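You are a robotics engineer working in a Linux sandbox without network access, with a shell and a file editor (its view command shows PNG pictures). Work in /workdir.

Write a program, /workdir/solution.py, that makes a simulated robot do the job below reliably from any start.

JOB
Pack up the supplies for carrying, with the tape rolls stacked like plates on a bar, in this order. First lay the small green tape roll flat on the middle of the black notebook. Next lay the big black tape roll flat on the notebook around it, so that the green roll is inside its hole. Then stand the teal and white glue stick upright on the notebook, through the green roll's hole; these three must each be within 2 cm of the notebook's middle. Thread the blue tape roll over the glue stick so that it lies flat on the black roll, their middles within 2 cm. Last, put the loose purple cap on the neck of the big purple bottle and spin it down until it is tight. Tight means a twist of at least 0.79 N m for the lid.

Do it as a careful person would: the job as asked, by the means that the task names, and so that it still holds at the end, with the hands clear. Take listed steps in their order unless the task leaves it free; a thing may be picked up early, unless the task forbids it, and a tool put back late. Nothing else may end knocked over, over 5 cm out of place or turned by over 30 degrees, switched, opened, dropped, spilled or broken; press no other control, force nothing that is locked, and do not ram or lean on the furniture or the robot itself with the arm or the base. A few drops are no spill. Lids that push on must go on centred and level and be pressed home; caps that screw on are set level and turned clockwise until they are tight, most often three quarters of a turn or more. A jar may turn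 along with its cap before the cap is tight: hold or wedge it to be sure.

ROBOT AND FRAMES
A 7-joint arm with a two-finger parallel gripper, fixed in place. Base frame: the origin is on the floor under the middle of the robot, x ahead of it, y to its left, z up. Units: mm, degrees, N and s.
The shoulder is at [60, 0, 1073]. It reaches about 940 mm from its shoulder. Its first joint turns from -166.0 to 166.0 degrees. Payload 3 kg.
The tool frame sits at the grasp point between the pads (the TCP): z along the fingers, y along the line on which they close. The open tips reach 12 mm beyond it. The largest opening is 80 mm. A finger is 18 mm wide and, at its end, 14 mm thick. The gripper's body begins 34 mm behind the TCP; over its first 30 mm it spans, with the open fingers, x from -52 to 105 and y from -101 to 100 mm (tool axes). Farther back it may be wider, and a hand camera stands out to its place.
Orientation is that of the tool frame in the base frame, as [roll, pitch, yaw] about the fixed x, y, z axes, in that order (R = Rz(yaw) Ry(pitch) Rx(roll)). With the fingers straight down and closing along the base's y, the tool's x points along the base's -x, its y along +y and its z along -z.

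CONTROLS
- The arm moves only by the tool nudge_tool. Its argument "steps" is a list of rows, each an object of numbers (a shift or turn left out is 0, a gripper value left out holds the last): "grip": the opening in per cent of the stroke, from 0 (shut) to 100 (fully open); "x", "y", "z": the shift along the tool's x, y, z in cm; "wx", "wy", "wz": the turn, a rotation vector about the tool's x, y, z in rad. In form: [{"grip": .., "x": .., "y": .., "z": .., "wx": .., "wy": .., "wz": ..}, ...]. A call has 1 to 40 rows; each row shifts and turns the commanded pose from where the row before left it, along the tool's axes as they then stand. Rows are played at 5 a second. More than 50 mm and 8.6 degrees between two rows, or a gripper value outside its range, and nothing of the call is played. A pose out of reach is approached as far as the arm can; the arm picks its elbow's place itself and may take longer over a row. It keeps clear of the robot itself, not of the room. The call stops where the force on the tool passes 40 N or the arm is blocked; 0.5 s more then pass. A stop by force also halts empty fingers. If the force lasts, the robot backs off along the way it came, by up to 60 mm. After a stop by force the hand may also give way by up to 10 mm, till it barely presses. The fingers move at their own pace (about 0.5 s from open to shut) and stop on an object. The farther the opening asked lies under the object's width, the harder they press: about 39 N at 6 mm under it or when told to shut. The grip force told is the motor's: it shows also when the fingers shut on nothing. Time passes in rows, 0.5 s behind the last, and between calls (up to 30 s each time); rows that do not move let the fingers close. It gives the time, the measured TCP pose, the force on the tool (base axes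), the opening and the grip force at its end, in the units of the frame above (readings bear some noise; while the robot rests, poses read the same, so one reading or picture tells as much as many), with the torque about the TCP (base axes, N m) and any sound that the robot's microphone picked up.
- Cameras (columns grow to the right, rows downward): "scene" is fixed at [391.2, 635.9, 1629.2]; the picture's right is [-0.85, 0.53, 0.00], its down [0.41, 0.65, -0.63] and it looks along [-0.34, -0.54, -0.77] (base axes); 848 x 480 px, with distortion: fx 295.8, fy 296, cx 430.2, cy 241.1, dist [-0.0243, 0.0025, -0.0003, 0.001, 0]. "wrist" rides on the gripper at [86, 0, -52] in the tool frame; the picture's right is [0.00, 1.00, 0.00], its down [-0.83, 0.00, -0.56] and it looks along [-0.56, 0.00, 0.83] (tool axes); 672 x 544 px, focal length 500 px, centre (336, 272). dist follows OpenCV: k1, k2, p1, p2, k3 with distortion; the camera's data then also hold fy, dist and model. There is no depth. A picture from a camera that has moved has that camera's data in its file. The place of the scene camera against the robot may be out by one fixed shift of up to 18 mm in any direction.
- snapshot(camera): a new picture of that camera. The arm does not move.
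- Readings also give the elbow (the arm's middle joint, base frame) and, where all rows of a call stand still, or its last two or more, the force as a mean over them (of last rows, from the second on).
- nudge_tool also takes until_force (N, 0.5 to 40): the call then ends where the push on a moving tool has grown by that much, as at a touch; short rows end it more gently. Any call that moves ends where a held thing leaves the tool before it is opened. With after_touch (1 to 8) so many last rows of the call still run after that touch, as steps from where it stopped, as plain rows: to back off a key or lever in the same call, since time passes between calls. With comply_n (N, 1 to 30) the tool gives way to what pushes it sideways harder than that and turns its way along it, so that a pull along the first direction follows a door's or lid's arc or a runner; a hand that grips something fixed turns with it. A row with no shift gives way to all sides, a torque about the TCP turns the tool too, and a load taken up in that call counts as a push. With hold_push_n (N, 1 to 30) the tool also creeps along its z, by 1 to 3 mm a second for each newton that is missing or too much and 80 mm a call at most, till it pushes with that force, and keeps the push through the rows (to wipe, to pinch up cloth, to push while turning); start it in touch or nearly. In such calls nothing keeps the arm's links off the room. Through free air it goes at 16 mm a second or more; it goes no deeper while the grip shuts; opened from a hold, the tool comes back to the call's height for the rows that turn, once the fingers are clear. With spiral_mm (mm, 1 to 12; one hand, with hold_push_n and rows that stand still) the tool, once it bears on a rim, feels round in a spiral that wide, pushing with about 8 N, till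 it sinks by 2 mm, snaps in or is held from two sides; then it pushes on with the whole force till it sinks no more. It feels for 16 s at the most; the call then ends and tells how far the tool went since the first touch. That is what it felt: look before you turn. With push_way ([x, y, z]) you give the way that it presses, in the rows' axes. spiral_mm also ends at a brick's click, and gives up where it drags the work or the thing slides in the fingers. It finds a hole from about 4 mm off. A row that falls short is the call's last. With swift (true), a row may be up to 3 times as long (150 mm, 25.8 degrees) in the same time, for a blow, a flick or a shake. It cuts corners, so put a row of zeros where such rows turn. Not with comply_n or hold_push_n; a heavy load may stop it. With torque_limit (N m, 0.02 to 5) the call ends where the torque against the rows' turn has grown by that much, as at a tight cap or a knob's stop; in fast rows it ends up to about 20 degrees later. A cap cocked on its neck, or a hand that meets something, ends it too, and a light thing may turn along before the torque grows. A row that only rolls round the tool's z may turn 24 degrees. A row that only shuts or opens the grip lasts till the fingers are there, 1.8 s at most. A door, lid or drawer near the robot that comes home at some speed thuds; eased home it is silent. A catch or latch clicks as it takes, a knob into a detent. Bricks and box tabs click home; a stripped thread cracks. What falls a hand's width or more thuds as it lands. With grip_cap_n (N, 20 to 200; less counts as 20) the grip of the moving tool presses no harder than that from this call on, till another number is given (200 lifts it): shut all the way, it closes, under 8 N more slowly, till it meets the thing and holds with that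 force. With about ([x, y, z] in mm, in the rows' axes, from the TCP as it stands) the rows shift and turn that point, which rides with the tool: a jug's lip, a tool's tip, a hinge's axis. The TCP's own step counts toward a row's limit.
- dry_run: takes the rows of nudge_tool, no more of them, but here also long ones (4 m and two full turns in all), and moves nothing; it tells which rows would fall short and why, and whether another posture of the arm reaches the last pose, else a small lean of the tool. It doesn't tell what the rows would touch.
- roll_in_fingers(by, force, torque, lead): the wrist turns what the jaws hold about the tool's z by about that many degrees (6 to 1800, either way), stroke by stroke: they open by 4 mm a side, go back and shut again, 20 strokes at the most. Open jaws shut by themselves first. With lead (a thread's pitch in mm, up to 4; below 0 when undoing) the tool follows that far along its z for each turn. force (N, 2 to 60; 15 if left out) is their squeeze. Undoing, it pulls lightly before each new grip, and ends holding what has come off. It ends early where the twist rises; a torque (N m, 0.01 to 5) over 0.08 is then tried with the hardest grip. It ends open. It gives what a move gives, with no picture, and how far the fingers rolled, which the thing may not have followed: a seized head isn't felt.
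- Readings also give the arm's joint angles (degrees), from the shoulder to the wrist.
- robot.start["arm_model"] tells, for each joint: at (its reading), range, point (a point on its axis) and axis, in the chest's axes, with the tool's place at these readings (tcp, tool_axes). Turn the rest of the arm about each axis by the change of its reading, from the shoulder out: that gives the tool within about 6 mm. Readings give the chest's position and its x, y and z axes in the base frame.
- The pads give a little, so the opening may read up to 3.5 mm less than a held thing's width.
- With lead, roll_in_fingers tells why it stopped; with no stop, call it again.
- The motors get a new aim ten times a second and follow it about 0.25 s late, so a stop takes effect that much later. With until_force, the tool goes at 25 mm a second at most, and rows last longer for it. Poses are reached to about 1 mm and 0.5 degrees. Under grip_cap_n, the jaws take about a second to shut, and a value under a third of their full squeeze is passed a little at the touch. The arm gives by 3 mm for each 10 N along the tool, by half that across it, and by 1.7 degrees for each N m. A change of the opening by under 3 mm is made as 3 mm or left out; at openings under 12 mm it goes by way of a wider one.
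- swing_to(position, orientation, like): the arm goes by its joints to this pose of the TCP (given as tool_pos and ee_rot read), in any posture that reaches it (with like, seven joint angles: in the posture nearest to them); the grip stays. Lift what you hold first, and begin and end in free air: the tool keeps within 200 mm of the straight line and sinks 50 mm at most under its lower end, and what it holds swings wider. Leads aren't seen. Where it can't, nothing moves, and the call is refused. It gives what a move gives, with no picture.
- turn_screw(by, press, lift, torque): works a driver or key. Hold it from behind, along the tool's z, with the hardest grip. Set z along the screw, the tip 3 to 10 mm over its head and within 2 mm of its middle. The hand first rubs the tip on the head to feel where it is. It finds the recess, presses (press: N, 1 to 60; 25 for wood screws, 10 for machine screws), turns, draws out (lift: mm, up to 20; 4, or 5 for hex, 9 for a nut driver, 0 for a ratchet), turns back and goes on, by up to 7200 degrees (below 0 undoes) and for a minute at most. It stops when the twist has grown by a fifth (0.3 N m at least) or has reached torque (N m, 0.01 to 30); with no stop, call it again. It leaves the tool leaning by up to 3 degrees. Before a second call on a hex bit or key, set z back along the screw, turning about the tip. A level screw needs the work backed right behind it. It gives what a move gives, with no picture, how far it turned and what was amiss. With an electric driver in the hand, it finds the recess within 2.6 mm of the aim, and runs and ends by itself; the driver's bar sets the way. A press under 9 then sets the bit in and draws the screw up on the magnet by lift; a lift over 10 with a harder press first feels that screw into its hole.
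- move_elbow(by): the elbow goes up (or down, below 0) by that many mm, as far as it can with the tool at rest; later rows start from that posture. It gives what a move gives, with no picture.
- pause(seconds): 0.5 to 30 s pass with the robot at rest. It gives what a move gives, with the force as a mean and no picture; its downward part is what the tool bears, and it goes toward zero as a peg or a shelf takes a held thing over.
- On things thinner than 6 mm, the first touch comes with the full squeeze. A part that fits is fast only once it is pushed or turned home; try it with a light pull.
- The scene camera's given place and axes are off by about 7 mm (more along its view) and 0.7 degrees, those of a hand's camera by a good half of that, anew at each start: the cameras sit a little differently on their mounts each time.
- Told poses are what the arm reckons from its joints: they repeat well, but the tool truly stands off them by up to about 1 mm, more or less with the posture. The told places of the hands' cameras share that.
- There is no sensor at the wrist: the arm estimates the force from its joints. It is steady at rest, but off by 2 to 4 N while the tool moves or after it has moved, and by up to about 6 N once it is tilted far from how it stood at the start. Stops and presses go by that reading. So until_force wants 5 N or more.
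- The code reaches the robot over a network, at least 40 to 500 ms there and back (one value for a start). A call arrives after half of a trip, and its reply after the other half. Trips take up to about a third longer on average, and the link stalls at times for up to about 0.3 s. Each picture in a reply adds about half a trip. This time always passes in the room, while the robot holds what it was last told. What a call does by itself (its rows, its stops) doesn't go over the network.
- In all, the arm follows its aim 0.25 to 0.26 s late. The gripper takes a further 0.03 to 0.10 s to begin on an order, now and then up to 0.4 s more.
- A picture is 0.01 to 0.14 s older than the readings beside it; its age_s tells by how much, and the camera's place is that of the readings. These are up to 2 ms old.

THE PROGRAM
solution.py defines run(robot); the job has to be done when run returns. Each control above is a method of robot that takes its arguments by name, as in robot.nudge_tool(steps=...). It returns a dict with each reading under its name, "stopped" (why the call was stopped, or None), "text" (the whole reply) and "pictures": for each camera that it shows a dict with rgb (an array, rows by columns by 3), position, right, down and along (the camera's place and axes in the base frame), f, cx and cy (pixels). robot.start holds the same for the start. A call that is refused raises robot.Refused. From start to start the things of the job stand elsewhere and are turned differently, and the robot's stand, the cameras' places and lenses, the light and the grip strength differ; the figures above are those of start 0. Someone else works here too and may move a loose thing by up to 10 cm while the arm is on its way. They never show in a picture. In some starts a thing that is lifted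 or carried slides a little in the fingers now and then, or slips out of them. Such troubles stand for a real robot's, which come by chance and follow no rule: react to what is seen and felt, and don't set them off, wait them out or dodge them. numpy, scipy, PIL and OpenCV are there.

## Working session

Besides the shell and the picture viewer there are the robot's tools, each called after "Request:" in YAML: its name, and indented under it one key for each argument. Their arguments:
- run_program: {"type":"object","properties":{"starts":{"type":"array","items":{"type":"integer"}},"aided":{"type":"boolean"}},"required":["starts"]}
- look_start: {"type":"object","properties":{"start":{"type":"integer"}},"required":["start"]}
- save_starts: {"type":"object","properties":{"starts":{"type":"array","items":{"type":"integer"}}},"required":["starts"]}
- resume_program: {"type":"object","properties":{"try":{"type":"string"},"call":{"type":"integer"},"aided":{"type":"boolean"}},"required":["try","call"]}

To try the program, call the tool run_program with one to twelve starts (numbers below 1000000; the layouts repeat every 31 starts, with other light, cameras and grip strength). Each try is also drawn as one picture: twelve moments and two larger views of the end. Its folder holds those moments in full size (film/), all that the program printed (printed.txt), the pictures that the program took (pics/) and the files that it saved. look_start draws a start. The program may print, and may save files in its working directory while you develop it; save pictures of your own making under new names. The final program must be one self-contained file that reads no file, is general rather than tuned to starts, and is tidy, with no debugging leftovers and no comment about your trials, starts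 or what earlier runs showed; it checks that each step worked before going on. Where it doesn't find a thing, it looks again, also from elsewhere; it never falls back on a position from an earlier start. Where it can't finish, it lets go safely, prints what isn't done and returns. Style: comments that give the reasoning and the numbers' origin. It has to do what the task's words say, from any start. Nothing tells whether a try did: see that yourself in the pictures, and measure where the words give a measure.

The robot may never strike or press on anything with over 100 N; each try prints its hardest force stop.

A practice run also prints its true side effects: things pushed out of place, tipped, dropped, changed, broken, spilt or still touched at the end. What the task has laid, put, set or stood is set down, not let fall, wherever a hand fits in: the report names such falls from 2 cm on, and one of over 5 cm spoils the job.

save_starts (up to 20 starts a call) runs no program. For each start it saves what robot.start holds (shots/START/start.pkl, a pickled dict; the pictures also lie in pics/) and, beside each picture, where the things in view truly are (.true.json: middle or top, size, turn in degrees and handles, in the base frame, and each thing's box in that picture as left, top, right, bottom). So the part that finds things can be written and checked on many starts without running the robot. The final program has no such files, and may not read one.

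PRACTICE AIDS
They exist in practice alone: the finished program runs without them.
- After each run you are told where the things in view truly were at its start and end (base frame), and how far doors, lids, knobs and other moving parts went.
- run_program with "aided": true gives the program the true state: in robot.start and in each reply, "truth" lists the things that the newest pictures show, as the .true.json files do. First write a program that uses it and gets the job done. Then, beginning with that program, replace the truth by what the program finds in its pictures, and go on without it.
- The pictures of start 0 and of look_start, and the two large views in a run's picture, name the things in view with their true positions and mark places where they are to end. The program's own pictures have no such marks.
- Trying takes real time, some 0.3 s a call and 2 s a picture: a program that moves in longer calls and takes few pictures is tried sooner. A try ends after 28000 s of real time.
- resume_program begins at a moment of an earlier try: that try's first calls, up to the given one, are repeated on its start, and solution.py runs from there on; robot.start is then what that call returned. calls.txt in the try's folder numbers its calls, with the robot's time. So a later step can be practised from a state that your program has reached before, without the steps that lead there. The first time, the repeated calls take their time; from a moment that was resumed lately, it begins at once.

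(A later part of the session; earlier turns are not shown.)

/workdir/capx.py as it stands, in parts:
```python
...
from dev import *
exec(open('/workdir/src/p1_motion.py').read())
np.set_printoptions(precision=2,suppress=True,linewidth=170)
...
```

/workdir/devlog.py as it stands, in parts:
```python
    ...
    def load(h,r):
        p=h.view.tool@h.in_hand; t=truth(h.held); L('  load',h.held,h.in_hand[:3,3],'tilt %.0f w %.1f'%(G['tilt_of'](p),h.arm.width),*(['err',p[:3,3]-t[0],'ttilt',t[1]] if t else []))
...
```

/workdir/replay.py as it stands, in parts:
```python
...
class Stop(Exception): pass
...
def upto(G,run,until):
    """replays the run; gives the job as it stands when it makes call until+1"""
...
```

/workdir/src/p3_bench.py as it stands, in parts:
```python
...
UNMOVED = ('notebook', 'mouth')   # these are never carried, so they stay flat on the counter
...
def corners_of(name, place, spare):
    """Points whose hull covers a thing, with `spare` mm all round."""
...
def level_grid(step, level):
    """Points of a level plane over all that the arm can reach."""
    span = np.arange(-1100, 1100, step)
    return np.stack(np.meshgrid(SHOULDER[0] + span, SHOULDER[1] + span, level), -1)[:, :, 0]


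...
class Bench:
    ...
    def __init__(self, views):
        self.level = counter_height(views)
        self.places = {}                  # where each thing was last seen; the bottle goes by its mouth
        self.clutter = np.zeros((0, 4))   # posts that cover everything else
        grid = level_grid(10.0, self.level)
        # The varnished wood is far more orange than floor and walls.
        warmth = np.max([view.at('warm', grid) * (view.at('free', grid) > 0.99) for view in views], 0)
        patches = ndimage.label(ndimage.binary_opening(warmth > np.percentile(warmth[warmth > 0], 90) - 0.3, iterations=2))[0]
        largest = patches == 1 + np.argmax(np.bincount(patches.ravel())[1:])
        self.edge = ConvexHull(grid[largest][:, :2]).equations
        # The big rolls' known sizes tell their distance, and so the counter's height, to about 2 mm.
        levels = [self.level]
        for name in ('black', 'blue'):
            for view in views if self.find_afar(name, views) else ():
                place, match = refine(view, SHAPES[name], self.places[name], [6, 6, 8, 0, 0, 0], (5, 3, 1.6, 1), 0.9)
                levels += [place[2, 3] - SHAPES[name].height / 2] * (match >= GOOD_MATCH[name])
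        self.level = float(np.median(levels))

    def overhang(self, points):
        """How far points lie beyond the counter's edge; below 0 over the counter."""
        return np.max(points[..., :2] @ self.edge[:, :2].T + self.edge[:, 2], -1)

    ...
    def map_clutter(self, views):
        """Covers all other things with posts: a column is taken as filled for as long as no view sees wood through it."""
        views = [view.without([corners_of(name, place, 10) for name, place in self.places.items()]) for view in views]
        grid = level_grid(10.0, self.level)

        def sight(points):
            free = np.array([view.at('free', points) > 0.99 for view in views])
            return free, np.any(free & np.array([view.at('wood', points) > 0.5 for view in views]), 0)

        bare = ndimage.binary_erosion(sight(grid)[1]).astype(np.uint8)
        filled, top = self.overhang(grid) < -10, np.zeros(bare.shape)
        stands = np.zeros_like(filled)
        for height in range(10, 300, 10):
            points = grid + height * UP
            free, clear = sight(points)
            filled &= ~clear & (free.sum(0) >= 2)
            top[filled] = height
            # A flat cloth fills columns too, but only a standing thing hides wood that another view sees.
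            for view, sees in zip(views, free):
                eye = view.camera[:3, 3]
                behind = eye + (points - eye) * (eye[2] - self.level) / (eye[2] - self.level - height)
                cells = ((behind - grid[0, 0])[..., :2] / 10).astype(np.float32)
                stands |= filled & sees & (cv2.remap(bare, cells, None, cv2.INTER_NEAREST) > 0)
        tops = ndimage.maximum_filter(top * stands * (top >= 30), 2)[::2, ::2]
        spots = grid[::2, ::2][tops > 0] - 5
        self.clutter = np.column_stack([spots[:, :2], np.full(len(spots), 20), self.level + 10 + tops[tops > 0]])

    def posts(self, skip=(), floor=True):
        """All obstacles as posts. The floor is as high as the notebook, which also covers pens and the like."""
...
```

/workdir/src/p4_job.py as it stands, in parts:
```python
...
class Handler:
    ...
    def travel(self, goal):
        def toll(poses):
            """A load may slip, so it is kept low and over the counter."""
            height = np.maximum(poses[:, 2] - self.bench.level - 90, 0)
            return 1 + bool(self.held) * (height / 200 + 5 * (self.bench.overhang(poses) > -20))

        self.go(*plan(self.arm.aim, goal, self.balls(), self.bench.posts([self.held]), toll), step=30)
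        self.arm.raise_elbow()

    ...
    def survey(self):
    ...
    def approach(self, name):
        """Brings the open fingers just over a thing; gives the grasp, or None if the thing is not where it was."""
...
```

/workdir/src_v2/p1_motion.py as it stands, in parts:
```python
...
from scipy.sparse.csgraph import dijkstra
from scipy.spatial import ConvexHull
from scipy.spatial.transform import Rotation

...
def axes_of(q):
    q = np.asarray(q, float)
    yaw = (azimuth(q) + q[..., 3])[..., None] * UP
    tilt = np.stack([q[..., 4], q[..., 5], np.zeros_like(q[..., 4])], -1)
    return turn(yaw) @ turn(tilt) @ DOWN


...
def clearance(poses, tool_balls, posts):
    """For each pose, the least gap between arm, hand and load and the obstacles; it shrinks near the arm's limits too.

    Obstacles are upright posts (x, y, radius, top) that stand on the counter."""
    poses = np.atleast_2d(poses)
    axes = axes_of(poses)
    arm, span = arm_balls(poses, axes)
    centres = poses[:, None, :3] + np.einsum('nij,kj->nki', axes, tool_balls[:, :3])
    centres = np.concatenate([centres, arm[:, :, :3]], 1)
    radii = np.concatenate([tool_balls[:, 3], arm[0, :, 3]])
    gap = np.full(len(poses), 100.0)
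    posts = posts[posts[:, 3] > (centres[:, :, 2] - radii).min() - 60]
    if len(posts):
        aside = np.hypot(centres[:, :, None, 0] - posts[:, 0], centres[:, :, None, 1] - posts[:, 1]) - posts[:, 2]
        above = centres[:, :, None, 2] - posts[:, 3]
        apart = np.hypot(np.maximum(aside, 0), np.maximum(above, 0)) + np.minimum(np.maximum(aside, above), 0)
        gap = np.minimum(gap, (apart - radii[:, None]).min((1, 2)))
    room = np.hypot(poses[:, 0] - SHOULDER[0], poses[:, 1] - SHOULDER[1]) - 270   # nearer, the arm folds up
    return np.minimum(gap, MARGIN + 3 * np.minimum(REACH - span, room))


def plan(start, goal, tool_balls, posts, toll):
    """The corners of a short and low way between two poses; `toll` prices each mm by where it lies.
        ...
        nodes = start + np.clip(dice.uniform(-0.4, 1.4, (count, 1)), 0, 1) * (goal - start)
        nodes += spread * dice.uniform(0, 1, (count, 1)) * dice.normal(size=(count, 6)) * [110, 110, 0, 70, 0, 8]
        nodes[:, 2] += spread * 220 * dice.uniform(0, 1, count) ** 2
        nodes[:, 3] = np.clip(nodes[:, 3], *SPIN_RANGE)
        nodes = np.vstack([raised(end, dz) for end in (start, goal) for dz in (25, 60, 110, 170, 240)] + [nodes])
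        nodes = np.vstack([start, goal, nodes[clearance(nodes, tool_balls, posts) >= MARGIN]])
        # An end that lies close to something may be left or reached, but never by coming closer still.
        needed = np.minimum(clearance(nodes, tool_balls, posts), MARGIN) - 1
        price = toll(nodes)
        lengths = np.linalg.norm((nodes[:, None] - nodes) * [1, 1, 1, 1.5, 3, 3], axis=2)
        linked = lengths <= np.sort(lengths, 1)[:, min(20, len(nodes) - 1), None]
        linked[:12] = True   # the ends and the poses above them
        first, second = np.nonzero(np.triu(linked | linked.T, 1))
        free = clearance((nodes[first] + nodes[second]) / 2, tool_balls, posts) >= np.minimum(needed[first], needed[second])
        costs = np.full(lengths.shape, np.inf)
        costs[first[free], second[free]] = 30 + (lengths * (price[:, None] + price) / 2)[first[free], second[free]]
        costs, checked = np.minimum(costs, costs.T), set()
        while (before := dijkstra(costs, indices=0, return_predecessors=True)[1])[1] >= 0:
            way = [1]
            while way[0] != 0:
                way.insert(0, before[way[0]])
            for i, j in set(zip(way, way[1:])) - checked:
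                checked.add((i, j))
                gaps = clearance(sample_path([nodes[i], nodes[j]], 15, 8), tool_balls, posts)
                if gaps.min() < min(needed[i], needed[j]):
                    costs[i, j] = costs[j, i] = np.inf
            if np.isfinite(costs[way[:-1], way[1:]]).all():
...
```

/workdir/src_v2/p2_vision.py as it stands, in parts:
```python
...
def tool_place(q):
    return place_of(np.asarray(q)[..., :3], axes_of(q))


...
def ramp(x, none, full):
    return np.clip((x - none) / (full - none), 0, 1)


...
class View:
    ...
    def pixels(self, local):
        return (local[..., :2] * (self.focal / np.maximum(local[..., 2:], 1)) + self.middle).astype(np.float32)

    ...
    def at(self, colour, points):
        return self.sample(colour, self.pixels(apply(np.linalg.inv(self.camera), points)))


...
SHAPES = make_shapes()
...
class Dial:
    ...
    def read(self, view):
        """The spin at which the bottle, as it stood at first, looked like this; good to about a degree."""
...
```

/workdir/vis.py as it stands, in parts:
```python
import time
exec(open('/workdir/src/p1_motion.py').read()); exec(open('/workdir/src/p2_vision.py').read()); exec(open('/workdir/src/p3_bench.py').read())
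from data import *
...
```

```bash
cd /workdir && cat runs/058_start64/calls.txt | head -30; cat runs/058_start64/pics/003_wrist.json; free -m; dmesg 2>/dev/null | tail; ls -la runs/058_start64 runs/058_start63 runs/058_start69 --time-style=full-iso; df -h /workdir
```

```text
1 0.8 s nudge_tool
2 3.4 s swing_to
3 3.7 s snapshot
4 5.5 s swing_to
5 5.7 s snapshot
6 7.5 s swing_to
7 7.8 s snapshot
8 9.6 s swing_to
9 9.9 s snapshot
10 11.8 s swing_to
11 12.1 s snapshot
12 14.5 s swing_to
13 14.8 s snapshot
14 18.1 s nudge_tool
15 18.4 s snapshot
16 20.9 s swing_to
17 21.1 s snapshot
18 23.9 s swing_to
19 24.1 s snapshot
20 26.2 s swing_to
21 26.4 s snapshot
22 29.1 s swing_to
23 29.4 s snapshot
24 31.3 s swing_to
25 31.6 s snapshot
26 53.7 s nudge_tool
{"position": [235.2, -250.3, 1434.6], "right": [0.8205, 0.5716, 0.0013], "down": [0.4827, -0.6941, 0.5341], "along": [0.3062, -0.4376, -0.8455], "f": 499.6, "cx": 336.0, "cy": 272.0, "age_s": 0.098}               total        used        free      shared  buff/cache   available
Mem:            3984         355        3509          13         348        3629
Swap:              0           0           0
runs/058_start63:
total 83912
drwxr-xr-x   4 agent agent     4096 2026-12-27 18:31:02.115974845 +0000 .
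drwxr-xr-x 115 agent agent     4096 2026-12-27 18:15:03.195939797 +0000 ..
-rw-r--r--   1 agent agent     7949 1970-01-01 00:00:00.000000000 +0000 calls.txt
drwxr-xr-x   2 agent agent     4096 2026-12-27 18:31:02.075974843 +0000 film
-rw-r--r--   1 agent agent  1279154 1970-01-01 00:00:00.000000000 +0000 film.png
-rw-r--r--   1 agent agent 84520290 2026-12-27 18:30:32.199973751 +0000 log.pkl
drwxr-xr-x   2 agent agent     4096 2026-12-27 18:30:31.970256154 +0000 pics
-rw-r--r--   1 agent agent      150 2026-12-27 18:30:32.163973750 +0000 printed.txt
-rw-r--r--   1 agent agent    71460 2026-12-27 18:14:20.594076262 +0000 solution.py
-rw-r--r--   1 agent agent    13220 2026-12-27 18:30:32.163973750 +0000 trace.txt

runs/058_start64:
total 1176
drwxr-xr-x   4 agent agent    4096 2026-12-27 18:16:55.327943895 +0000 .
drwxr-xr-x 115 agent agent    4096 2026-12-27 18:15:03.195939797 +0000 ..
-rw-r--r--   1 agent agent     482 1970-01-01 00:00:00.000000000 +0000 calls.txt
drwxr-xr-x   2 agent agent    4096 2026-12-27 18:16:55.319943895 +0000 film
-rw-r--r--   1 agent agent 1104667 1970-01-01 00:00:00.000000000 +0000 film.png
drwxr-xr-x   2 agent agent    4096 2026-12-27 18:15:16.231215436 +0000 pics
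-rw-r--r--   1 agent agent       0 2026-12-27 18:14:20.155938224 +0000 printed.txt
-rw-r--r--   1 agent agent   71460 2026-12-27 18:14:19.636602059 +0000 solution.py
-rw-r--r--   1 agent agent    1352 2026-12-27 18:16:14.259942394 +0000 trace.txt

runs/058_start69:
total 75372
drwxr-xr-x   4 agent agent     4096 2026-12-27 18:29:50.383972223 +0000 .
drwxr-xr-x 115 agent agent     4096 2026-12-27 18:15:03.195939797 +0000 ..
-rw-r--r--   1 agent agent     7136 1970-01-01 00:00:00.000000000 +0000 calls.txt
drwxr-xr-x   2 agent agent     4096 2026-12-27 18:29:50.287972219 +0000 film
-rw-r--r--   1 agent agent  1394084 1970-01-01 00:00:00.000000000 +0000 film.png
-rw-r--r--   1 agent agent 75661634 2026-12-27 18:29:13.727970883 +0000 log.pkl
drwxr-xr-x   2 agent agent     4096 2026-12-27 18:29:12.058808037 +0000 pics
-rw-r--r--   1 agent agent        6 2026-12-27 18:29:13.703970882 +0000 printed.txt
-rw-r--r--   1 agent agent    71460 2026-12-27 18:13:35.913060796 +0000 solution.py
-rw-r--r--   1 agent agent    11761 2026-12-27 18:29:13.703970882 +0000 trace.txt
Filesystem      Size  Used Avail Use% Mounted on
/dev/vda        252G  8.6G   73G  11% /
```

```bash
cd /workdir && cat > tm.py <<'E'
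import sys,resource,time,tracemalloc,replay,numpy as np
run=sys.argv[1]
G=replay.load(run if len(sys.argv)<4 else None)
peak={}
def wrap(name,holder=G):
    f=holder[name] if isinstance(holder,dict) else getattr(holder,name)
    def g(*a,**k):
        tracemalloc.reset_peak(); b=tracemalloc.get_traced_memory()[0]; t=time.process_time()
        r=f(*a,**k)
        p=peak.setdefault(name,[0,0,0,0]); p[0]=max(p[0],(tracemalloc.get_traced_memory()[1]-b)/1e6); p[1]+=time.process_time()-t; p[2]+=1; p[3]=max(p[3],b/1e6)
        return r
    if isinstance(holder,dict): holder[name]=g
    else: setattr(holder,name,g)
for n in('clearance','search','refine','counter_height'): wrap(n)
wrap('map_clutter',G['Bench'])
tracemalloc.start()
job,r=replay.upto(G,run,int(sys.argv[2]))
print(len(job.bench.posts()))
for k,v in peak.items(): print(k,'peak %.0f MB, %.1f s, %d calls, base %.0f'%tuple(v))
print(resource.getrusage(0).ru_maxrss/1e3)
E
python3 tm.py runs/058_start63 120
```

```text
Trouble: stopped in row 5: the held thing left the tool; the commanded pose is now the measured one
Trouble: the glue stick slid in the fingers
stopped 120 
47
refine peak 8 MB, 8.0 s, 146 calls, base 312
counter_height peak 62 MB, 11.3 s, 1 calls, base 160
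search peak 69 MB, 5.8 s, 116 calls, base 313
map_clutter peak 30 MB, 1.4 s, 1 calls, base 312
clearance peak 479 MB, 7.4 s, 1174 calls, base 102
792.764
```

```bash
cd /workdir && cat > tm2.py <<'E'
import sys,glob,json,resource,time,replay,numpy as np
from PIL import Image
G=replay.load(sys.argv[1] if len(sys.argv)>1 else None)
pics=[]
for f in sorted(glob.glob('runs/058_start64/pics/*_wrist.json'))[1:]:
    p=json.load(open(f)); p['rgb']=np.array(Image.open(f[:-4]+'png').convert('RGB')); pics.append(p)
print(len(pics))
class R:
    start={'ee_rot':[180,0,180],'tool_pos':[430,-81,1334],'width':80.1}
j=G['Job'](R())
it=iter([pics[:7],pics[7:],[]]); j.sweep=lambda r:next(it); j.arm.grip=lambda o:None
j.survey(); print(j.bench.level,len(j.bench.posts()),resource.getrusage(0).ru_maxrss/1e3)
j.arm.aim=np.array([*(G['SHOULDER']+550*G['heading'](-40))[:2],1500-.31*550,0,0,2])
def go(*c,**k): print(np.round(c,0)); raise SystemExit
j.go=go; t=time.time()
try: j.approach('green')
finally: print(time.time()-t,resource.getrusage(0).ru_maxrss/1e3)
E
timeout 300 python3 tm2.py runs/058_start64
```

```text
12
905.9380630197392 98 416.368
[[ 508.  417. 1033.   65.   -0.  -16.]]
0.9502966403961182 635.208
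```

```bash
cd /workdir && python3 - <<'E'
p='src/p1_motion.py'; s=open(p).read()
old="""    poses = np.atleast_2d(poses)
    axes = axes_of(poses)
    arm, span"""
new="""    if len(poses) > 100:   # in parts, to spare memory
        return np.concatenate([clearance(part, tool_balls, posts) for part in np.array_split(poses, len(poses) // 50)])
    axes = axes_of(poses)
    arm, span"""
assert old in s; open(p,'w').write(s.replace(old,new))
E
grep -n "clearance(" src/*.py; python3 tm2.py; python3 tm.py runs/058_start63 120 new
```

```text
src/p1_motion.py:116:def clearance(poses, tool_balls, posts):
src/p1_motion.py:121:        return np.concatenate([clearance(part, tool_balls, posts) for part in np.array_split(poses, len(poses) // 50)])
src/p1_motion.py:149:        nodes = np.vstack([start, goal, nodes[clearance(nodes, tool_balls, posts) >= MARGIN]])
src/p1_motion.py:151:        needed = np.minimum(clearance(nodes, tool_balls, posts), MARGIN) - 1
src/p1_motion.py:157:        free = clearance((nodes[first] + nodes[second]) / 2, tool_balls, posts) >= np.minimum(needed[first], needed[second])
src/p1_motion.py:167:                gaps = clearance(sample_path([nodes[i], nodes[j]], 15, 8), tool_balls, posts)
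src/p4_job.py:95:        gaps = [clearance(raised(poses, dz), balls, posts) for dz in np.linspace(0, rise, 4)]
src/p4_job.py:96:        return np.min(gaps + [clearance(poses, hand_balls(0)[:-4], self.bench.posts(skip)[:1]) + 10], 0)
src/p4_job.py:162:        gaps = clearance(poses, self.balls(), self.bench.posts())
src/p4_job.py:184:        gaps = clearance(poses, self.balls(), self.bench.posts([self.held]))
src/p5_run.py:77:            if clearance(poses, hand_balls(STROKE)[:-4], self.bench.posts(('cap', 'mouth'))).min() >= MARGIN:
12
905.9380630197392 98 414.772
[[ 508.  417. 1033.   65.   -0.  -16.]]
0.9083602428436279 414.772
Trouble: stopped in row 5: the held thing left the tool; the commanded pose is now the measured one
Trouble: the glue stick slid in the fingers
stopped 120 
47
refine peak 8 MB, 8.1 s, 146 calls, base 312
counter_height peak 62 MB, 11.2 s, 1 calls, base 160
search peak 69 MB, 6.0 s, 116 calls, base 313
map_clutter peak 30 MB, 1.6 s, 1 calls, base 312
clearance peak 16 MB, 9.7 s, 1949 calls, base 102
490.092
```

```bash
cd /workdir && sed -n 14,45p runs/058_start81/trace.txt; grep -n -A200 "TIGHTEN" runs/058_start81/trace.txt | cut -c1-200 | head -130; cat ts.py
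```

```text
  25   27.5 TAKE green
  25   27.5 grasp green [272.7 513.5 923.   28.5   0.    0. ] gap 26
  27   52.9 travel [ 272.7  513.5 1033.    28.5    0.     0. ] elbow -1
  29   53.7   see green True [272.9 514.8 918.4] tilt 0 m 0.96 sh 1.00 lvl 908.9 err [-1.1  0.8 -0.6] ttilt 0
  31   55.4   see green True [272.9 514.4 918.7] tilt 0 m 0.98 sh 1.00 lvl 909.2 err [-1.1  0.4 -0.3] ttilt 0
  36   61.3   load green [1.9 0.  5.6] tilt 0 w 60.3 err [-0.7  0.1 -1.4] ttilt 0
  37   65.2 travel [ 540.9  325.3 1022.3    1.9   -0.2    0. ] elbow 11
  38   65.2   load green [1.9 0.  5.6] tilt 0 w 60.3 err [-0.2  0.5 -1.2] ttilt 0
  38   65.2   see notebook True [573.3 348.3 915.7] tilt 0 m 0.91 sh 0.72 lvl 909.2 err [ 2.3  2.3 -0.3] ttilt 0
  39   67.1 travel [574.8 349.4 982.3   1.8  -0.2   0. ] elbow 25
  40   67.1   load green [1.9 0.  5.6] tilt 0 w 60.3 err [-0.4  0.1 -1. ] ttilt 0
  41   68.2 place green [574.8 349.4 937.3   1.8  -0.2   0. ] gap 26
  42   70.6 touch 16.9 z 954.2 [-0.1, 0.2, 2.8]
  42   70.6 TROUBLE in set_down the green tape roll does not go down to its place
  42   70.6 RECOVER
  43   72.3 HUNT green
  44   74.4 travel [ 492.4  294.8 1139.2    0.     0.     0. ] elbow -9
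  45   74.4   see green True [567.  358.1 931.7] tilt 0 m 0.85 sh 1.00 lvl 909.2 err [-1.   0.1 -0.3] ttilt 0
  45   74.4 TAKE green
  45   74.4 grasp green [567.  358.1 937.2 -35.2   0.    0. ] gap 17
  47   78.4 travel [ 567.   358.1 1034.2  -35.2    0.     0. ] elbow 16
  49   79.2   see green True [567.  358.5 931.7] tilt 0 m 0.93 sh 1.00 lvl 909.2 err [-1.   0.5 -0.3] ttilt 0
  51   80.7   see green True [566.9 358.5 931.7] tilt 0 m 0.96 sh 1.00 lvl 909.2 err [-1.1  0.5 -0.3] ttilt 0
  56   86.6   load green [0.1 0.  4.8] tilt 1 w 60.8 err [-1.   0.1 -0.9] ttilt 0
  57   87.9 PUT_BACK
  58   92.4 travel [272.9 514.6 968.5  28.5   0.2  -0.3] elbow -5
  60   96.4 touch 0.1 z 923.6 [-0.4, 1.2, 2.5]
  60   96.4 LET_GO
  62   98.8 HUNT green
  63  101.2 travel [ 235.2  422.9 1139.3    0.     0.     0. ] elbow 9
  64  101.2   see green True [272.8 515.6 918.9] tilt 0 m 0.94 sh 1.00 lvl 909.4 err [-0.2  0.6 -0.1] ttilt 0
  64  101.2 TAKE green
142: 267  351.6 TIGHTEN
143- 273  358.9   cap grip_cap [ 237.1  744.5 1165.5   13.9    0.   -11.9] F [1.8, 3.2, 10.0] Tz 0.04 w 57.1 B [237.0, 745.0] -34.0 0 lid 1177.0 0 rel 165.0 
144- 280  365.6   dial 7.25 spin 1.0 Fz 32.3 Tz 0.5 defl 21.9 z 1165.4 Byaw -42.0 rel 170.0
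145- 289  375.6   dial 1.75 spin -3.9 Fz 28.6 Tz 0.88 defl 19.5 z 1165.3 Byaw -41.0 rel 175.0
146- 296  384.0   twist 0.92 False
147: 296  384.0 TIGHTEN
148- 301  389.8   cap grip_cap [ 237.8  745.7 1165.4    4.     0.1  -11.8] F [0.9, 0.1, 10.8] Tz 0.23 w 57.3 B [238.0, 747.0] -35.0 0 lid 1177.0 0 rel 175.0 
149- 307  395.5   dial 2.25 spin -8.9 Fz 34.4 Tz 0.54 defl 21.7 z 1165.3 Byaw -47.0 rel 176.0
150- 315  403.9   dial 3.25 spin -14.2 Fz 31.0 Tz 0.54 defl 19.2 z 1165.3 Byaw -53.0 rel 175.0
151- 322  413.3   twist 0.87 False
152: 322  413.3 TIGHTEN
153- 327  419.3   cap grip_cap [ 238.5  744.3 1165.5    9.8   -0.1  -11.6] F [2.5, 1.5, 8.4] Tz 0.11 w 57.5 B [239.0, 747.0] -35.0 0 lid 1177.0 0 rel 175.0 
154- 332  424.2   dial 8.50 spin -3.0 Fz 32.4 Tz 0.64 defl 20.7 z 1165.1 Byaw -48.0 rel 174.0
155- 340  432.9   dial 6.75 spin -7.7 Fz 32.1 Tz 0.56 defl 20.0 z 1165.0 Byaw -50.0 rel 177.0
156- 348  443.1   twist 0.95 False
157: 348  443.1 TIGHTEN
158- 354  449.7   cap grip_cap [ 236.7  745.3 1165.2    0.    -0.1  -11.7] F [0.7, 1.5, 13.5] Tz -0.06 w 57.0 B [237.0, 748.0] -36.0 0 lid 1177.0 0 rel 176.0 
159- 360  455.3   dial -0.50 spin -12.8 Fz 31.7 Tz 0.76 defl 20.9 z 1164.9 Byaw -48.0 rel 177.0
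160- 368  463.4   dial -0.50 spin -18.1 Fz 32.2 Tz 0.72 defl 20.5 z 1165.2 Byaw -53.0 rel 176.0
161- 375  473.1   twist 0.95 False
162: 375  473.1 TIGHTEN
163- 381  479.9   cap grip_cap [ 237.8  744.7 1165.4   13.8    0.   -12. ] F [0.1, 0.7, 12.7] Tz 0.08 w 57.0 B [238.0, 748.0] -35.0 0 lid 1177.0 0 rel 176.0 
164- 386  484.6   dial 12.50 spin 1.0 Fz 33.2 Tz 0.62 defl 20.8 z 1165.2 Byaw -48.0 rel 176.0
165- 393  492.2   dial 13.50 spin -4.2 Fz 30.3 Tz 0.44 defl 18.0 z 1165.1 Byaw -54.0 rel 176.0
166- 401  502.4   twist 0.91 False
167: 401  502.4 TIGHTEN
168- 406  508.5   cap grip_cap [ 236.1  745.3 1165.4    4.    -0.1  -12. ] F [0.9, 3.0, 10.1] Tz 0.0 w 57.4 B [237.0, 750.0] -37.0 0 lid 1177.0 0 rel 177.0 
169- 411  513.4   dial 5.00 spin -9.1 Fz 32.4 Tz 0.56 defl 20.4 z 1165.4 Byaw -50.0 rel 177.0
170- 421  543.9   dial 8.75 spin -14.1 Fz 33.2 Tz 0.39 defl 21.5 z 1165.7 Byaw -59.0 rel 171.0
171- 427  552.1   twist 0.73 True
172: 427  552.1 TIGHTEN
173- 432  557.7   cap grip_cap [ 236.7  745.3 1165.6    9.9    0.1  -11.9] F [0.0, 2.9, 10.9] Tz 0.16 w 57.4 B [237.0, 748.0] -36.0 0 lid 1177.0 0 rel 171.0 
174- 437  562.6   dial 8.00 spin -3.3 Fz 33.5 Tz 0.62 defl 20.3 z 1165.3 Byaw -47.0 rel 174.0
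175- 445  591.6   dial 6.25 spin -8.4 Fz 35.8 Tz 0.43 defl 21.9 z 1165.8 Byaw -50.0 rel 175.0
176- 452  600.4   twist 0.81 True
177: 452  600.4 TIGHTEN
178- 457  606.0   cap grip_cap [ 237.   745.5 1165.3    0.1    0.1  -11.8] F [0.4, 2.1, 12.4] Tz -0.01 w 56.6 B [238.0, 748.0] -36.0 0 lid 1177.0 0 rel 174.0 
179- 462  610.9   dial -0.50 spin -12.7 Fz 31.2 Tz 0.69 defl 19.6 z 1165.5 Byaw -48.0 rel 174.0
180- 470  639.9   dial -6.75 spin -18.4 Fz 32.5 Tz 0.47 defl 20.0 z 1165.4 Byaw -47.0 rel 178.0
181- 477  649.3   twist 1.10 True
182- 478  651.1 TROUBLE in screw_down the cap is not tight yet
183- 478  651.1 RECOVER
184- 480  653.4 SCREW_DOWN
185- 481  654.5 travel [ 237.2  745.4 1230.5    0.     0.   -18. ] elbow 5
186- 483  658.2 touch -14.9 z 1165.6 [-1.0, -1.1, 2.9]
187- 499  670.9   cap grip_cap [ 237.3  744.5 1165.7   14.2   -0.3  -12.3] F [0.7, 0.1, 13.7] Tz 0.18 w 56.8 B [237.0, 747.0] -35.0 0 lid 1177.0 0 rel 177.0 
188- 501  672.5   dial 12.75 spin -13.5 Fz 11.2 Tz 0.06 defl 7.6 z 1165.7 Byaw -62.0 rel 178.0
189: 507  679.1 TIGHTEN
190- 512  684.5   cap grip_cap [ 236.7  744.5 1165.1   14.1   -0.2  -11.8] F [0.7, 0.4, 11.5] Tz 0.05 w 56.6 B [237.0, 748.0] -36.0 0 lid 1177.0 0 rel 178.0 
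191- 517  689.4   dial 14.50 spin 1.1 Fz 33.6 Tz 0.45 defl 21.8 z 1165.1 Byaw -50.0 rel 178.0
192- 526  719.6   dial 16.25 spin -3.9 Fz 31.2 Tz 0.28 defl 21.8 z 1165.3 Byaw -57.0 rel 179.0
193- 532  727.6   twist 1.02 True
194: 532  727.6 TIGHTEN
195- 537  733.4   cap grip_cap [ 236.8  744.1 1165.5    4.3   -0.1  -12. ] F [-0.4, -1.4, 11.7] Tz 0.08 w 57.4 B [237.0, 747.0] -36.0 0 lid 1177.0 0 rel 179.0 
196- 542  738.3   dial 4.00 spin -8.6 Fz 32.0 Tz 0.48 defl 21.2 z 1165.3 Byaw -49.0 rel 179.0
197- 551  768.2   dial 2.00 spin -13.4 Fz 32.5 Tz 0.69 defl 22.4 z 1165.4 Byaw -52.0 rel 180.0
198- 558  776.8   twist 1.11 True
199: 558  776.8 TIGHTEN
200- 563  782.7   cap grip_cap [ 237.4  744.3 1165.3   10.1   -0.2  -12.3] F [-0.3, 1.3, 13.2] Tz 0.16 w 57.0 B [238.0, 748.0] -36.0 0 lid 1177.0 0 rel 180.0 
201- 568  787.4   dial 9.50 spin -3.0 Fz 31.0 Tz 0.56 defl 20.8 z 1165.4 Byaw -49.0 rel 180.0
202- 578  817.9   dial 14.25 spin -7.5 Fz 32.7 Tz 0.41 defl 21.8 z 1165.2 Byaw -58.0 rel 181.0
203- 584  825.7   twist 0.89 True
204: 584  825.7 TIGHTEN
205- 589  831.7   cap grip_cap [ 236.1  744.3 1165.6   -0.1   -0.   -12.2] F [-0.1, 2.8, 11.8] Tz 0.09 w 57.4 B [237.0, 747.0] -37.0 0 lid 1177.0 0 rel 180.0 
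206- 595  837.2   dial 0.25 spin -12.9 Fz 33.6 Tz 0.43 defl 21.3 z 1165.2 Byaw -49.0 rel 181.0
207- 603  866.5   dial -2.00 spin -17.7 Fz 31.9 Tz 0.87 defl 21.0 z 1165.5 Byaw -52.0 rel 181.0
208- 609  874.3   twist 1.00 True
209- 610  876.5 HUNT blue
210- 611  880.7 travel [ 495.6  284.9 1203.5    0.     0.     0. ] elbow -19
211- 612  880.7   see blue True [578.3 338.9 983. ] tilt 0 m 0.92 sh 0.94 lvl 909.5 err [-0.7 -0.1  0. ] ttilt 0
212- 612  880.7 HUNT glue
213- 613  881.9 travel [ 490.9  291.9 1191.5    0.     0.     0. ] elbow -19
214- 614  881.9   see glue True [573.8 347.5 971. ] tilt 0 m 0.67 sh 0.73 lvl 909.5 err [-1.2 -0.5  0. ] ttilt 0
import pickle,sys,numpy as np,os
np.set_printoptions(precision=1,suppress=True,linewidth=200)
for d in sys.argv[1:]:
    if not os.path.exists(d+'/log.pkl'): continue
    L=pickle.load(open(d+'/log.pkl','rb'))
    sw=[i for i,(n,k,r) in enumerate(L) if k.get('swift')]
    if not sw: continue
    i=sw[0]; r=[L[j][2] for j in range(i-4,i) if 'tool_pos' in L[j][2]][-1]; b=r['T']['laundry detergent']
    yaw=r['ee_rot'][2]; x=np.array([np.cos(np.radians(yaw)),np.sin(np.radians(yaw))]); off=np.array(b['centre'][:2])-r['tool_pos'][:2]
    print(d[5:],''.join('!' if L[j][2]['stopped'] else '.' for j in sw[:24]).ljust(24),'grip %.0f w %.1f'%(r['gripper_force'],r['width']),'hb %3.0f'%((yaw-b['yaw'])%180),'off',np.array([off@x,x[0]*off[1]-x[1]*off[0]]),np.array(r['joint angles']),'r %.0f'%np.hypot(b['centre'][0]-60,b['centre'][1]),r['ft_force'])
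```

```bash
cd /workdir && sed -n 14,75p runs/058_start91/trace.txt | cut -c1-170; python3 - <<'E'
import pickle
L=pickle.load(open('/workdir/runs/058_start91/log.pkl','rb'))
last=None
for i,(n,k,r) in enumerate(L):
    for t in r.get('truth',[]) or []:
        if t['name']=='pencil':
            c=(t['centre'],t['yaw'])
            if c!=last: print(i,c); last=c
E
```

```text
  25   24.7 TAKE green
  25   24.7 grasp green [335.8 334.2 927.3  45.5  -0.  -20. ] gap 9
  28   51.5 travel [ 335.8  334.2 1037.3   45.5   -0.   -20. ] elbow 51
  30   52.2   see green True [337.4 335.2 919.2] tilt 0 m 0.98 sh 0.92 lvl 909.7 err [-0.6  0.2  0.2] ttilt 0
  32   53.8   see green True [337.4 335.3 919. ] tilt 0 m 0.98 sh 1.00 lvl 909.5 err [-0.6  0.3  0. ] ttilt 0
  37   59.5   load green [3.9 0.  6.6] tilt 0 w 60.9 err [-0.6  0.6 -0.4] ttilt 0
  38   61.8 travel [ 428.4  245.6 1024.6   26.3   -0.2  -20.1] elbow 44
  39   61.8   load green [3.9 0.  6.6] tilt 0 w 60.9 err [-0.7  0.3 -0.7] ttilt 0
  39   61.8   see notebook True [494.3 299.1 916. ] tilt 0 m 0.66 sh 0.58 lvl 909.5 err [-2.7  3.1  0. ] ttilt 0
  40   63.8 travel [495.  300.3 984.6  25.4  -0.2 -20.1] elbow 5
  41   63.8   load green [3.9 0.  6.6] tilt 0 w 60.9 err [-0.8  0.1 -0.5] ttilt 0
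  42   64.7 place green [495.  300.3 939.6  25.4  -0.2 -20.1] gap 19
  43   68.0 touch 0.1 z 939.7 [1.0, 1.4, 3.1]
  43   68.0 LET_GO
  47   71.5   see green True [495.1 299.9 932. ] tilt 0 m 0.96 sh 1.00 lvl 909.5 err [-0.9 -0.1  0. ] ttilt 0
  47   71.5 TAKE black
  47   71.5 grasp black [774.7 339.5 946.8  46.6  -0.   -8. ] gap 21
  49   76.1 travel [ 774.7  339.5 1035.5   46.6   -0.    -8. ] elbow -26
  51   77.1   see black True [822.6 325.9 933.3] tilt 0 m 0.91 sh 0.93 lvl 909.3 err [-0.4  0.9 -0.7] ttilt 0
  53   78.5   see black True [823.  325.5 933.5] tilt 0 m 0.90 sh 0.55 lvl 909.5 err [ 0.   0.5 -0.5] ttilt 0
  58   83.8   load black [  2.1 -48.   13.4] tilt 1 w 19.1 err [ 0.6  0.3 -0.4] ttilt 0
  59   86.3 TROUBLE in travel stopped in row 7: the held thing left the tool; the commanded pose is now the measured one
  59   86.3 RECOVER
  60   87.8 HUNT black
  61   91.0 travel [ 561.4  266.3 1153.9    0.     0.     0. ] elbow -1
  62   91.0   see black False (array([670., 315., 941.]), 8)
  63   95.5 travel [ 696.   225.  1153.9   98.5    0.     0. ] elbow -28
  64   95.5   see black True [669.5 315.5 940.2] tilt 7 m 0.84 sh 1.00 lvl 909.5 err [-0.5  0.5 -0.8] ttilt 8
  64   95.5 TAKE black
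  64   95.5 grasp black [690.5 272.7 953.1   0.8   0.   -0.6] gap 21
  66  101.3 travel [ 690.5  272.7 1028.2    0.8    0.    -0.6] elbow -17
  68  102.0   see black True [667.9 315.3 941.9] tilt 9 m 0.84 sh 0.85 lvl 909.5 err [-2.1  0.3  0.9] ttilt 8
  70  103.6   see black True [667.9 316.4 941.2] tilt 8 m 0.91 sh 0.53 lvl 909.5 err [-2.1  1.4  0.2] ttilt 8
  75  109.3   load black [ 1.7 47.6 11.9] tilt 8 w 17.6 err [-2.2  1.1 -0.5] ttilt 8
  77  113.1 travel [ 505.5  285.7 1138.7    3.3   -0.1   -7.8] elbow 15
  78  113.1   load black [ 1.7 47.6 11.9] tilt 0 w 17.6 err [-2.   0.5 -0.6] ttilt 1
  78  113.1   see green True [494.7 300.7 932. ] tilt 0 m 0.87 sh 0.95 lvl 909.5 err [-0.3  0.7  0. ] ttilt 0
  79  115.3 travel [ 522.8  262.3 1008.7    6.5   -0.1   -7.8] elbow 2
  80  115.3   load black [ 1.7 47.6 11.9] tilt 0 w 17.6 err [-1.9  0.5 -0.6] ttilt 1
  81  116.3 place black [522.8 262.3 958.7   6.5  -0.1  -7.8] gap 20
  82  119.8 touch 0.4 z 959.1 [1.1, 3.5, 0.8]
  82  119.8 LET_GO
  86  123.0   see black True [496.3 300.2 946.5] tilt 0 m 0.79 sh 0.92 lvl 909.5 err [-0.7  0.2 -0.5] ttilt 0
  86  123.0 TAKE glue
  86  123.0 grasp glue [598.6 130.2 981.8  10.4   0.    0. ] gap 32
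  88  126.4 travel [ 598.6  130.2 1063.8   10.4    0.     0. ] elbow -1
  90  127.2   see glue True [598.  129.6 958. ] tilt 0 m 0.79 sh 1.00 lvl 909.5 err [-1.   0.6  0. ] ttilt 0
  92  128.4   see glue True [598.2 129.5 958. ] tilt 0 m 0.81 sh 1.00 lvl 909.5 err [-0.8  0.5  0. ] ttilt 0
  97  134.4   load glue [-1.   0.  24.4] tilt 0 w 24.2 err [-1.7  0.7 -1.2] ttilt 0
  98  137.8 travel [ 554.4  293.4 1067.4   53.3    0.2   -0.2] elbow -7
  99  137.8   load glue [-1.   0.  24.4] tilt 0 w 24.2 err [-0.9 -0.  -0.4] ttilt 0
  99  137.8   see green True [494.8 300.6 932. ] tilt 0 m 0.92 sh 0.87 lvl 909.5 err [-0.2  0.6  0. ] ttilt 0
 100  139.3 travel [ 494.8  299.5 1067.4   49.4    0.2   -0.2] elbow 6
 101  139.3   load glue [-1.   0.  24.4] tilt 0 w 24.2 err [-0.6 -0.3 -0.9] ttilt 0
 101  139.3   see green True [494.6 300.2 932. ] tilt 0 m 0.88 sh 0.63 lvl 909.5 err [-0.4  0.2  0. ] ttilt 0
 102  140.3 place glue [494.6 299.2 995.4  49.5   0.2  -0.2] gap 26
 103  144.8 touch 0.1 z 995.5 [0.1, 1.8, 3.9]
 103  144.8 LET_GO
 107  148.5   see glue True [493.2 300.5 971. ] tilt 0 m 0.59 sh 1.00 lvl 909.5 err [-0.8 -0.5  0. ] ttilt 0
 107  148.5 TAKE blue
 107  148.5 grasp blue [777.5 -49.2 929.8  27.9   0.    0. ] gap 35
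 109  154.0 travel [ 777.5  -49.2 1034.5   27.9    0.     0. ] elbow 2
27 ([658.0, 417.0, 914.0], 127.0)
59 ([621.0, 426.0, 914.0], 99.0)
```

```bash
cd /workdir && cp -r src src_v3 && python3 - <<'E'
p='src/p3_bench.py'; s=open(p).read()
old="""        self.clutter = np.column_stack([spots[:, :2], np.full(len(spots), 20), self.level + 10 + tops[tops > 0]])
"""
new=old+"""        # Pens and the like are too low and thin for that, but flaw the wood at about the same spot in every view.
        fine = level_grid(5.0, self.level + 4)
        sees = np.array([view.at('free', fine) > 0.99 for view in views])
        flaws = ndimage.maximum_filter(sees & np.array([view.at('wood', fine) < 0.5 for view in views]), (1, 3, 3))
        self.litter = fine[np.all(flaws | ~sees, 0) & (sees.sum(0) >= 2) & (self.overhang(fine) < -10)]

    def room(self, points, held):
        \"\"\"How far points lie, seen from above, from anything that a fall of the held thing could knock about.\"\"\"
        loose = [corners_of(name, place, 0) for name, place in self.places.items() if name not in (held, *UNMOVED)]
        return KDTree(np.vstack([self.litter, *loose])[:, :2]).query(points[:, :2])[0]
"""
assert old in s; s=s.replace(old,new)
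old="""        self.clutter = np.zeros((0, 4))   # posts that cover everything else
"""
new="""        self.clutter = np.zeros((0, 4))   # posts that cover all other standing things
        self.litter = np.zeros((0, 3))    # points on all other things, flat ones too
"""
assert old in s; s=s.replace(old,new)
open(p,'w').write(s)
p='src/p1_motion.py'; s=open(p).read()
s=s.replace("import ConvexHull\n","import ConvexHull, KDTree\n")
old=s[s.index("        price = toll(nodes)\n"):s.index("        costs, checked =")]
new="""        lengths = np.linalg.norm((nodes[:, None] - nodes) * [1, 1, 1, 1.5, 3, 3], axis=2)
        linked = lengths <= np.sort(lengths, 1)[:, min(20, len(nodes) - 1), None]
        linked[:12] = True   # the ends and the poses above them
        first, second = np.nonzero(np.triu(linked | linked.T, 1))
        free = clearance((nodes[first] + nodes[second]) / 2, tool_balls, posts) >= np.minimum(needed[first], needed[second])
        first, second = first[free], second[free]
        price = np.mean([toll(poses) for poses in np.linspace(nodes[first], nodes[second], 8)], 0)
        costs = np.full(lengths.shape, np.inf)
        costs[first, second] = 30 + lengths[first, second] * price
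"""
s=s.replace(old,new); open(p,'w').write(s)
p='src/p4_job.py'; s=open(p).read()
old=s[s.index('            """A load may slip, so'):s.index("        self.go(*plan(")]
new='''            """A load may slip, so it is kept low, over the counter and off other things."""
            if not self.held or not len(poses):
                return np.ones(len(poses))
            shape, load = SHAPES[self.held], (tool_place(poses) @ self.in_hand)[:, :3, 3]
            height = np.maximum(poses[:, 2] - self.bench.level - 90, 0)
            beside = self.bench.room(load, self.held) - max(shape.radius, shape.height / 2)
            return 1 + height / 200 + 5 * (self.bench.overhang(load) > -60) + 3 * ramp(beside, 50, 0)

'''
s=s.replace(old,new); open(p,'w').write(s)
E
cat > tl2.py <<'E'
# draws litter map, and old/new carry paths
import sys,cv2,numpy as np,replay,time,pickle
N=replay.load(); tiles=[]
for run in sys.argv[1:]:
    G=replay.load(run); S={'paths':[]}
    mc=G['Bench'].map_clutter
    def mc2(b,views):
        mc(b,views); n=N['Bench'].__new__(N['Bench']); n.__dict__.update(b.__dict__); n.map_clutter(views); S['litter']=n.litter
        g=N['level_grid'](2.5,b.level); acc=np.zeros(g.shape); w=np.zeros(g.shape[:2])
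        for v in views:
            f=v.at('free',g)>0.99; r,bb,red=[cv2.remap(c,v.pixels(N['apply'](np.linalg.inv(v.camera),g)),None,1) for c in v.channels]
            gr=red/np.exp(r); k=f/np.linalg.norm(g-v.camera[:3,3],axis=2)**8; acc+=np.dstack([gr*np.exp(bb),gr,red])*k[...,None]; w+=k
        S['img']=np.clip(acc/np.maximum(w,1e-40)[...,None],0,255).astype(np.uint8)
    G['Bench'].map_clutter=mc2
    tr=G['Handler'].travel
    def tr2(h,goal):
        if h.held:
            old=[];new=[]
            go=h.go; h.go=lambda *c,**k:old.extend(c); re=h.arm.raise_elbow; h.arm.raise_elbow=lambda:None; tr(h,goal); del h.go; del h.arm.raise_elbow
            n=N['Handler'].__new__(N['Handler']); n.__dict__.update(h.__dict__); b=N['Bench'].__new__(N['Bench']); b.__dict__.update(h.bench.__dict__); b.litter=S['litter']; n.bench=b
            n.go=lambda *c,**k:new.extend(c); h.arm.raise_elbow=lambda:None; t=time.time(); n.travel(goal); del h.arm.raise_elbow
            out=[]
            for c in (old,new):
                P=N['sample_path']([h.arm.aim,*c],10); ld=(N['tool_place'](P)@h.in_hand)[:,:3,3]; out.append(ld)
            sh=N['SHAPES'][h.held]
            lit=N['KDTree'](S['litter'][:,:2])
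            print(run[5:],h.held,*['len %4.0f over %4.0f z %.0f |'%(np.linalg.norm(np.diff(l,axis=0),axis=1).sum(),np.sum(np.linalg.norm(np.diff(l,axis=0),axis=1)*(lit.query(l[1:,:2])[0]<max(sh.radius,sh.height/2)+10)),l[:,2].mean()-910) for l in out],'%.1f s'%(time.time()-t))
            S['paths'].append(out)
        tr(h,goal)
    G['Handler'].travel=tr2
    def sd(j): raise replay.Stop()
    G['Job'].screw_down=sd
    replay.upto(G,run,10**6)
    img=S['img'].copy(); px=lambda p:np.int32((p[:,:2]-[60,0]+1100)/2.5)
    for u in px(S['litter']): img[u[1],u[0]]=(255,0,255)
    for o,n in S['paths']:
        cv2.polylines(img,[px(o)],False,(0,0,255),1); cv2.polylines(img,[px(n)],False,(0,255,0),1)
    tiles.append(cv2.resize(img[320:800,420:860][::-1],None,fx=1.3,fy=1.3))
while len(tiles)%3: tiles.append(tiles[0]*0)
cv2.imwrite('tmp.png',np.vstack([np.hstack(tiles[i:i+3]) for i in range(0,len(tiles),3)]))
E
timeout 570 python3 tl2.py runs/058_start{91,62,63,66,70,73}
```

```text
058_start91 green len  144 over  134 z 73 | len  144 over  134 z 73 | 0.2 s
058_start91 green len   95 over    0 z 87 | len   95 over    0 z 87 | 0.2 s
058_start91 black len  250 over  193 z 90 | len  307 over  110 z 104 | 0.2 s
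Trouble: stopped in row 7: the held thing left the tool; the commanded pose is now the measured one
058_start91 black len  233 over  162 z 149 | len  233 over  162 z 149 | 0.2 s
058_start91 black len  133 over    0 z 152 | len  133 over    0 z 152 | 0.2 s
058_start91 glue len  179 over   80 z 105 | len  179 over   80 z 105 | 0.3 s
058_start91 glue len   60 over   20 z 133 | len   60 over   20 z 133 | 0.2 s
058_start91 blue len  470 over  166 z 133 | len  475 over  134 z 146 | 0.2 s
058_start91 blue len   94 over   28 z 185 | len   94 over   28 z 185 | 0.2 s
058_start91 cap len  379 over    0 z 212 | len  379 over    0 z 212 | 0.2 s
058_start91 cap len   37 over    0 z 323 | len   37 over    0 z 323 | 0.1 s
stopped 148 
Trouble: stopped in row 4: the held thing left the tool; the commanded pose is now the measured one
058_start62 green len  259 over  103 z 77 | len  256 over  104 z 76 | 0.2 s
058_start62 green len   96 over   30 z 87 | len   92 over   18 z 87 | 0.2 s
058_start62 black len  245 over  104 z 70 | len  252 over  103 z 69 | 0.2 s
058_start62 black len   90 over   60 z 87 | len   90 over   60 z 87 | 0.2 s
058_start62 glue len  297 over  139 z 106 | len  297 over  139 z 106 | 0.2 s
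058_start62 glue len   60 over    9 z 133 | len   60 over    9 z 133 | 0.2 s
058_start62 blue len  449 over  112 z 93 | len  449 over  112 z 93 | 0.2 s
Trouble: stopped in row 4: the held thing left the tool; the commanded pose is now the measured one
058_start62 blue len  411 over  111 z 92 | len  411 over  111 z 92 | 0.2 s
058_start62 blue len   89 over   49 z 145 | len   89 over   49 z 145 | 0.1 s
058_start62 cap len  400 over    0 z 226 | len  399 over    0 z 234 | 0.1 s
058_start62 cap len    2 over    0 z 322 | len    2 over    0 z 322 | 0.1 s
stopped 159 
058_start63 green len  363 over  147 z 93 | len  398 over  117 z 112 | 0.3 s
058_start63 green len  119 over   20 z 107 | len  119 over   20 z 107 | 0.3 s
058_start63 black len  229 over  115 z 70 | len  253 over   40 z 78 | 0.3 s
Trouble: stopped in row 5: the held thing left the tool; the commanded pose is now the measured one
058_start63 black len  370 over  321 z 71 | len  389 over  194 z 87 | 0.3 s
058_start63 black len  127 over   88 z 86 | len  127 over   88 z 86 | 0.3 s
Trouble: the glue stick slid in the fingers
058_start63 glue len  136 over  126 z 104 | len  136 over  126 z 104 | 0.4 s
058_start63 glue len   61 over    0 z 132 | len   61 over    0 z 132 | 0.3 s
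058_start63 blue len  423 over   41 z 95 | len  423 over   31 z 94 | 0.3 s
058_start63 blue len   90 over   36 z 145 | len   90 over   36 z 145 | 0.2 s
058_start63 cap len  398 over    0 z 221 | len  398 over    0 z 221 | 0.1 s
058_start63 cap len   41 over    0 z 321 | len   41 over    0 z 321 | 0.0 s
stopped 161 
058_start66 green len  212 over  116 z 74 | len  212 over  116 z 74 | 0.4 s
058_start66 green len   56 over    0 z 88 | len   56 over    0 z 88 | 0.5 s
058_start66 black len  322 over  217 z 81 | len  322 over  217 z 81 | 0.4 s
058_start66 black len   89 over   49 z 87 | len   89 over   49 z 87 | 0.4 s
058_start66 glue len  230 over   87 z 117 | len  230 over   87 z 117 | 0.4 s
058_start66 glue len   39 over    0 z 133 | len   39 over    0 z 133 | 0.4 s
058_start66 blue len  338 over  112 z 94 | len  338 over  112 z 94 | 0.4 s
058_start66 blue len   89 over   30 z 145 | len   89 over   30 z 145 | 0.3 s
058_start66 cap len  441 over  157 z 188 | len  461 over   70 z 199 | 0.3 s
058_start66 cap len   60 over    0 z 323 | len   60 over    0 z 323 | 0.0 s
stopped 131 
058_start70 green len  219 over   89 z 74 | len  278 over   29 z 90 | 0.4 s
058_start70 green len   54 over    0 z 88 | len   54 over    0 z 88 | 0.5 s
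058_start70 black len  280 over   87 z 71 | len  296 over   46 z 78 | 0.4 s
058_start70 black len   90 over   50 z 87 | len   90 over   50 z 87 | 0.4 s
058_start70 glue len  165 over   97 z 106 | len  180 over   66 z 110 | 0.4 s
Trouble: stopped in row 5: the held thing left the tool; the commanded pose is now the measured one
058_start70 glue len  124 over    0 z 96 | len  124 over    0 z 96 | 0.4 s
058_start70 glue len  159 over  109 z 106 | len  176 over   79 z 109 | 0.4 s
058_start70 glue len   60 over    9 z 133 | len   60 over    9 z 133 | 0.3 s
058_start70 blue len  495 over  168 z 113 | len  524 over  147 z 115 | 0.4 s
058_start70 blue len   95 over   53 z 142 | len   95 over   53 z 142 | 0.3 s
058_start70 cap len  362 over    0 z 206 | len  362 over    0 z 206 | 0.1 s
058_start70 cap len   59 over    0 z 324 | len   59 over    0 z 324 | 0.0 s
stopped 168 
058_start73 green len  135 over    0 z 72 | len  135 over    0 z 72 | 0.4 s
058_start73 green len   57 over    0 z 88 | len   57 over    0 z 88 | 0.4 s
058_start73 black len  300 over  229 z 78 | len  300 over  229 z 78 | 0.4 s
058_start73 black len   98 over   59 z 87 | len   98 over   59 z 87 | 0.4 s
058_start73 glue len  277 over  139 z 106 | len  284 over  129 z 113 | 0.4 s
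058_start73 glue len   61 over   17 z 133 | len   61 over   17 z 133 | 0.4 s
058_start73 blue len  435 over  114 z 93 | len  435 over  114 z 93 | 0.4 s
058_start73 blue len   90 over   50 z 144 | len   90 over   50 z 144 | 0.3 s
058_start73 cap len  370 over   80 z 217 | len  388 over   80 z 210 | 0.2 s
058_start73 cap len   62 over    0 z 323 | len   62 over    0 z 323 | 0.1 s
stopped 136 
```

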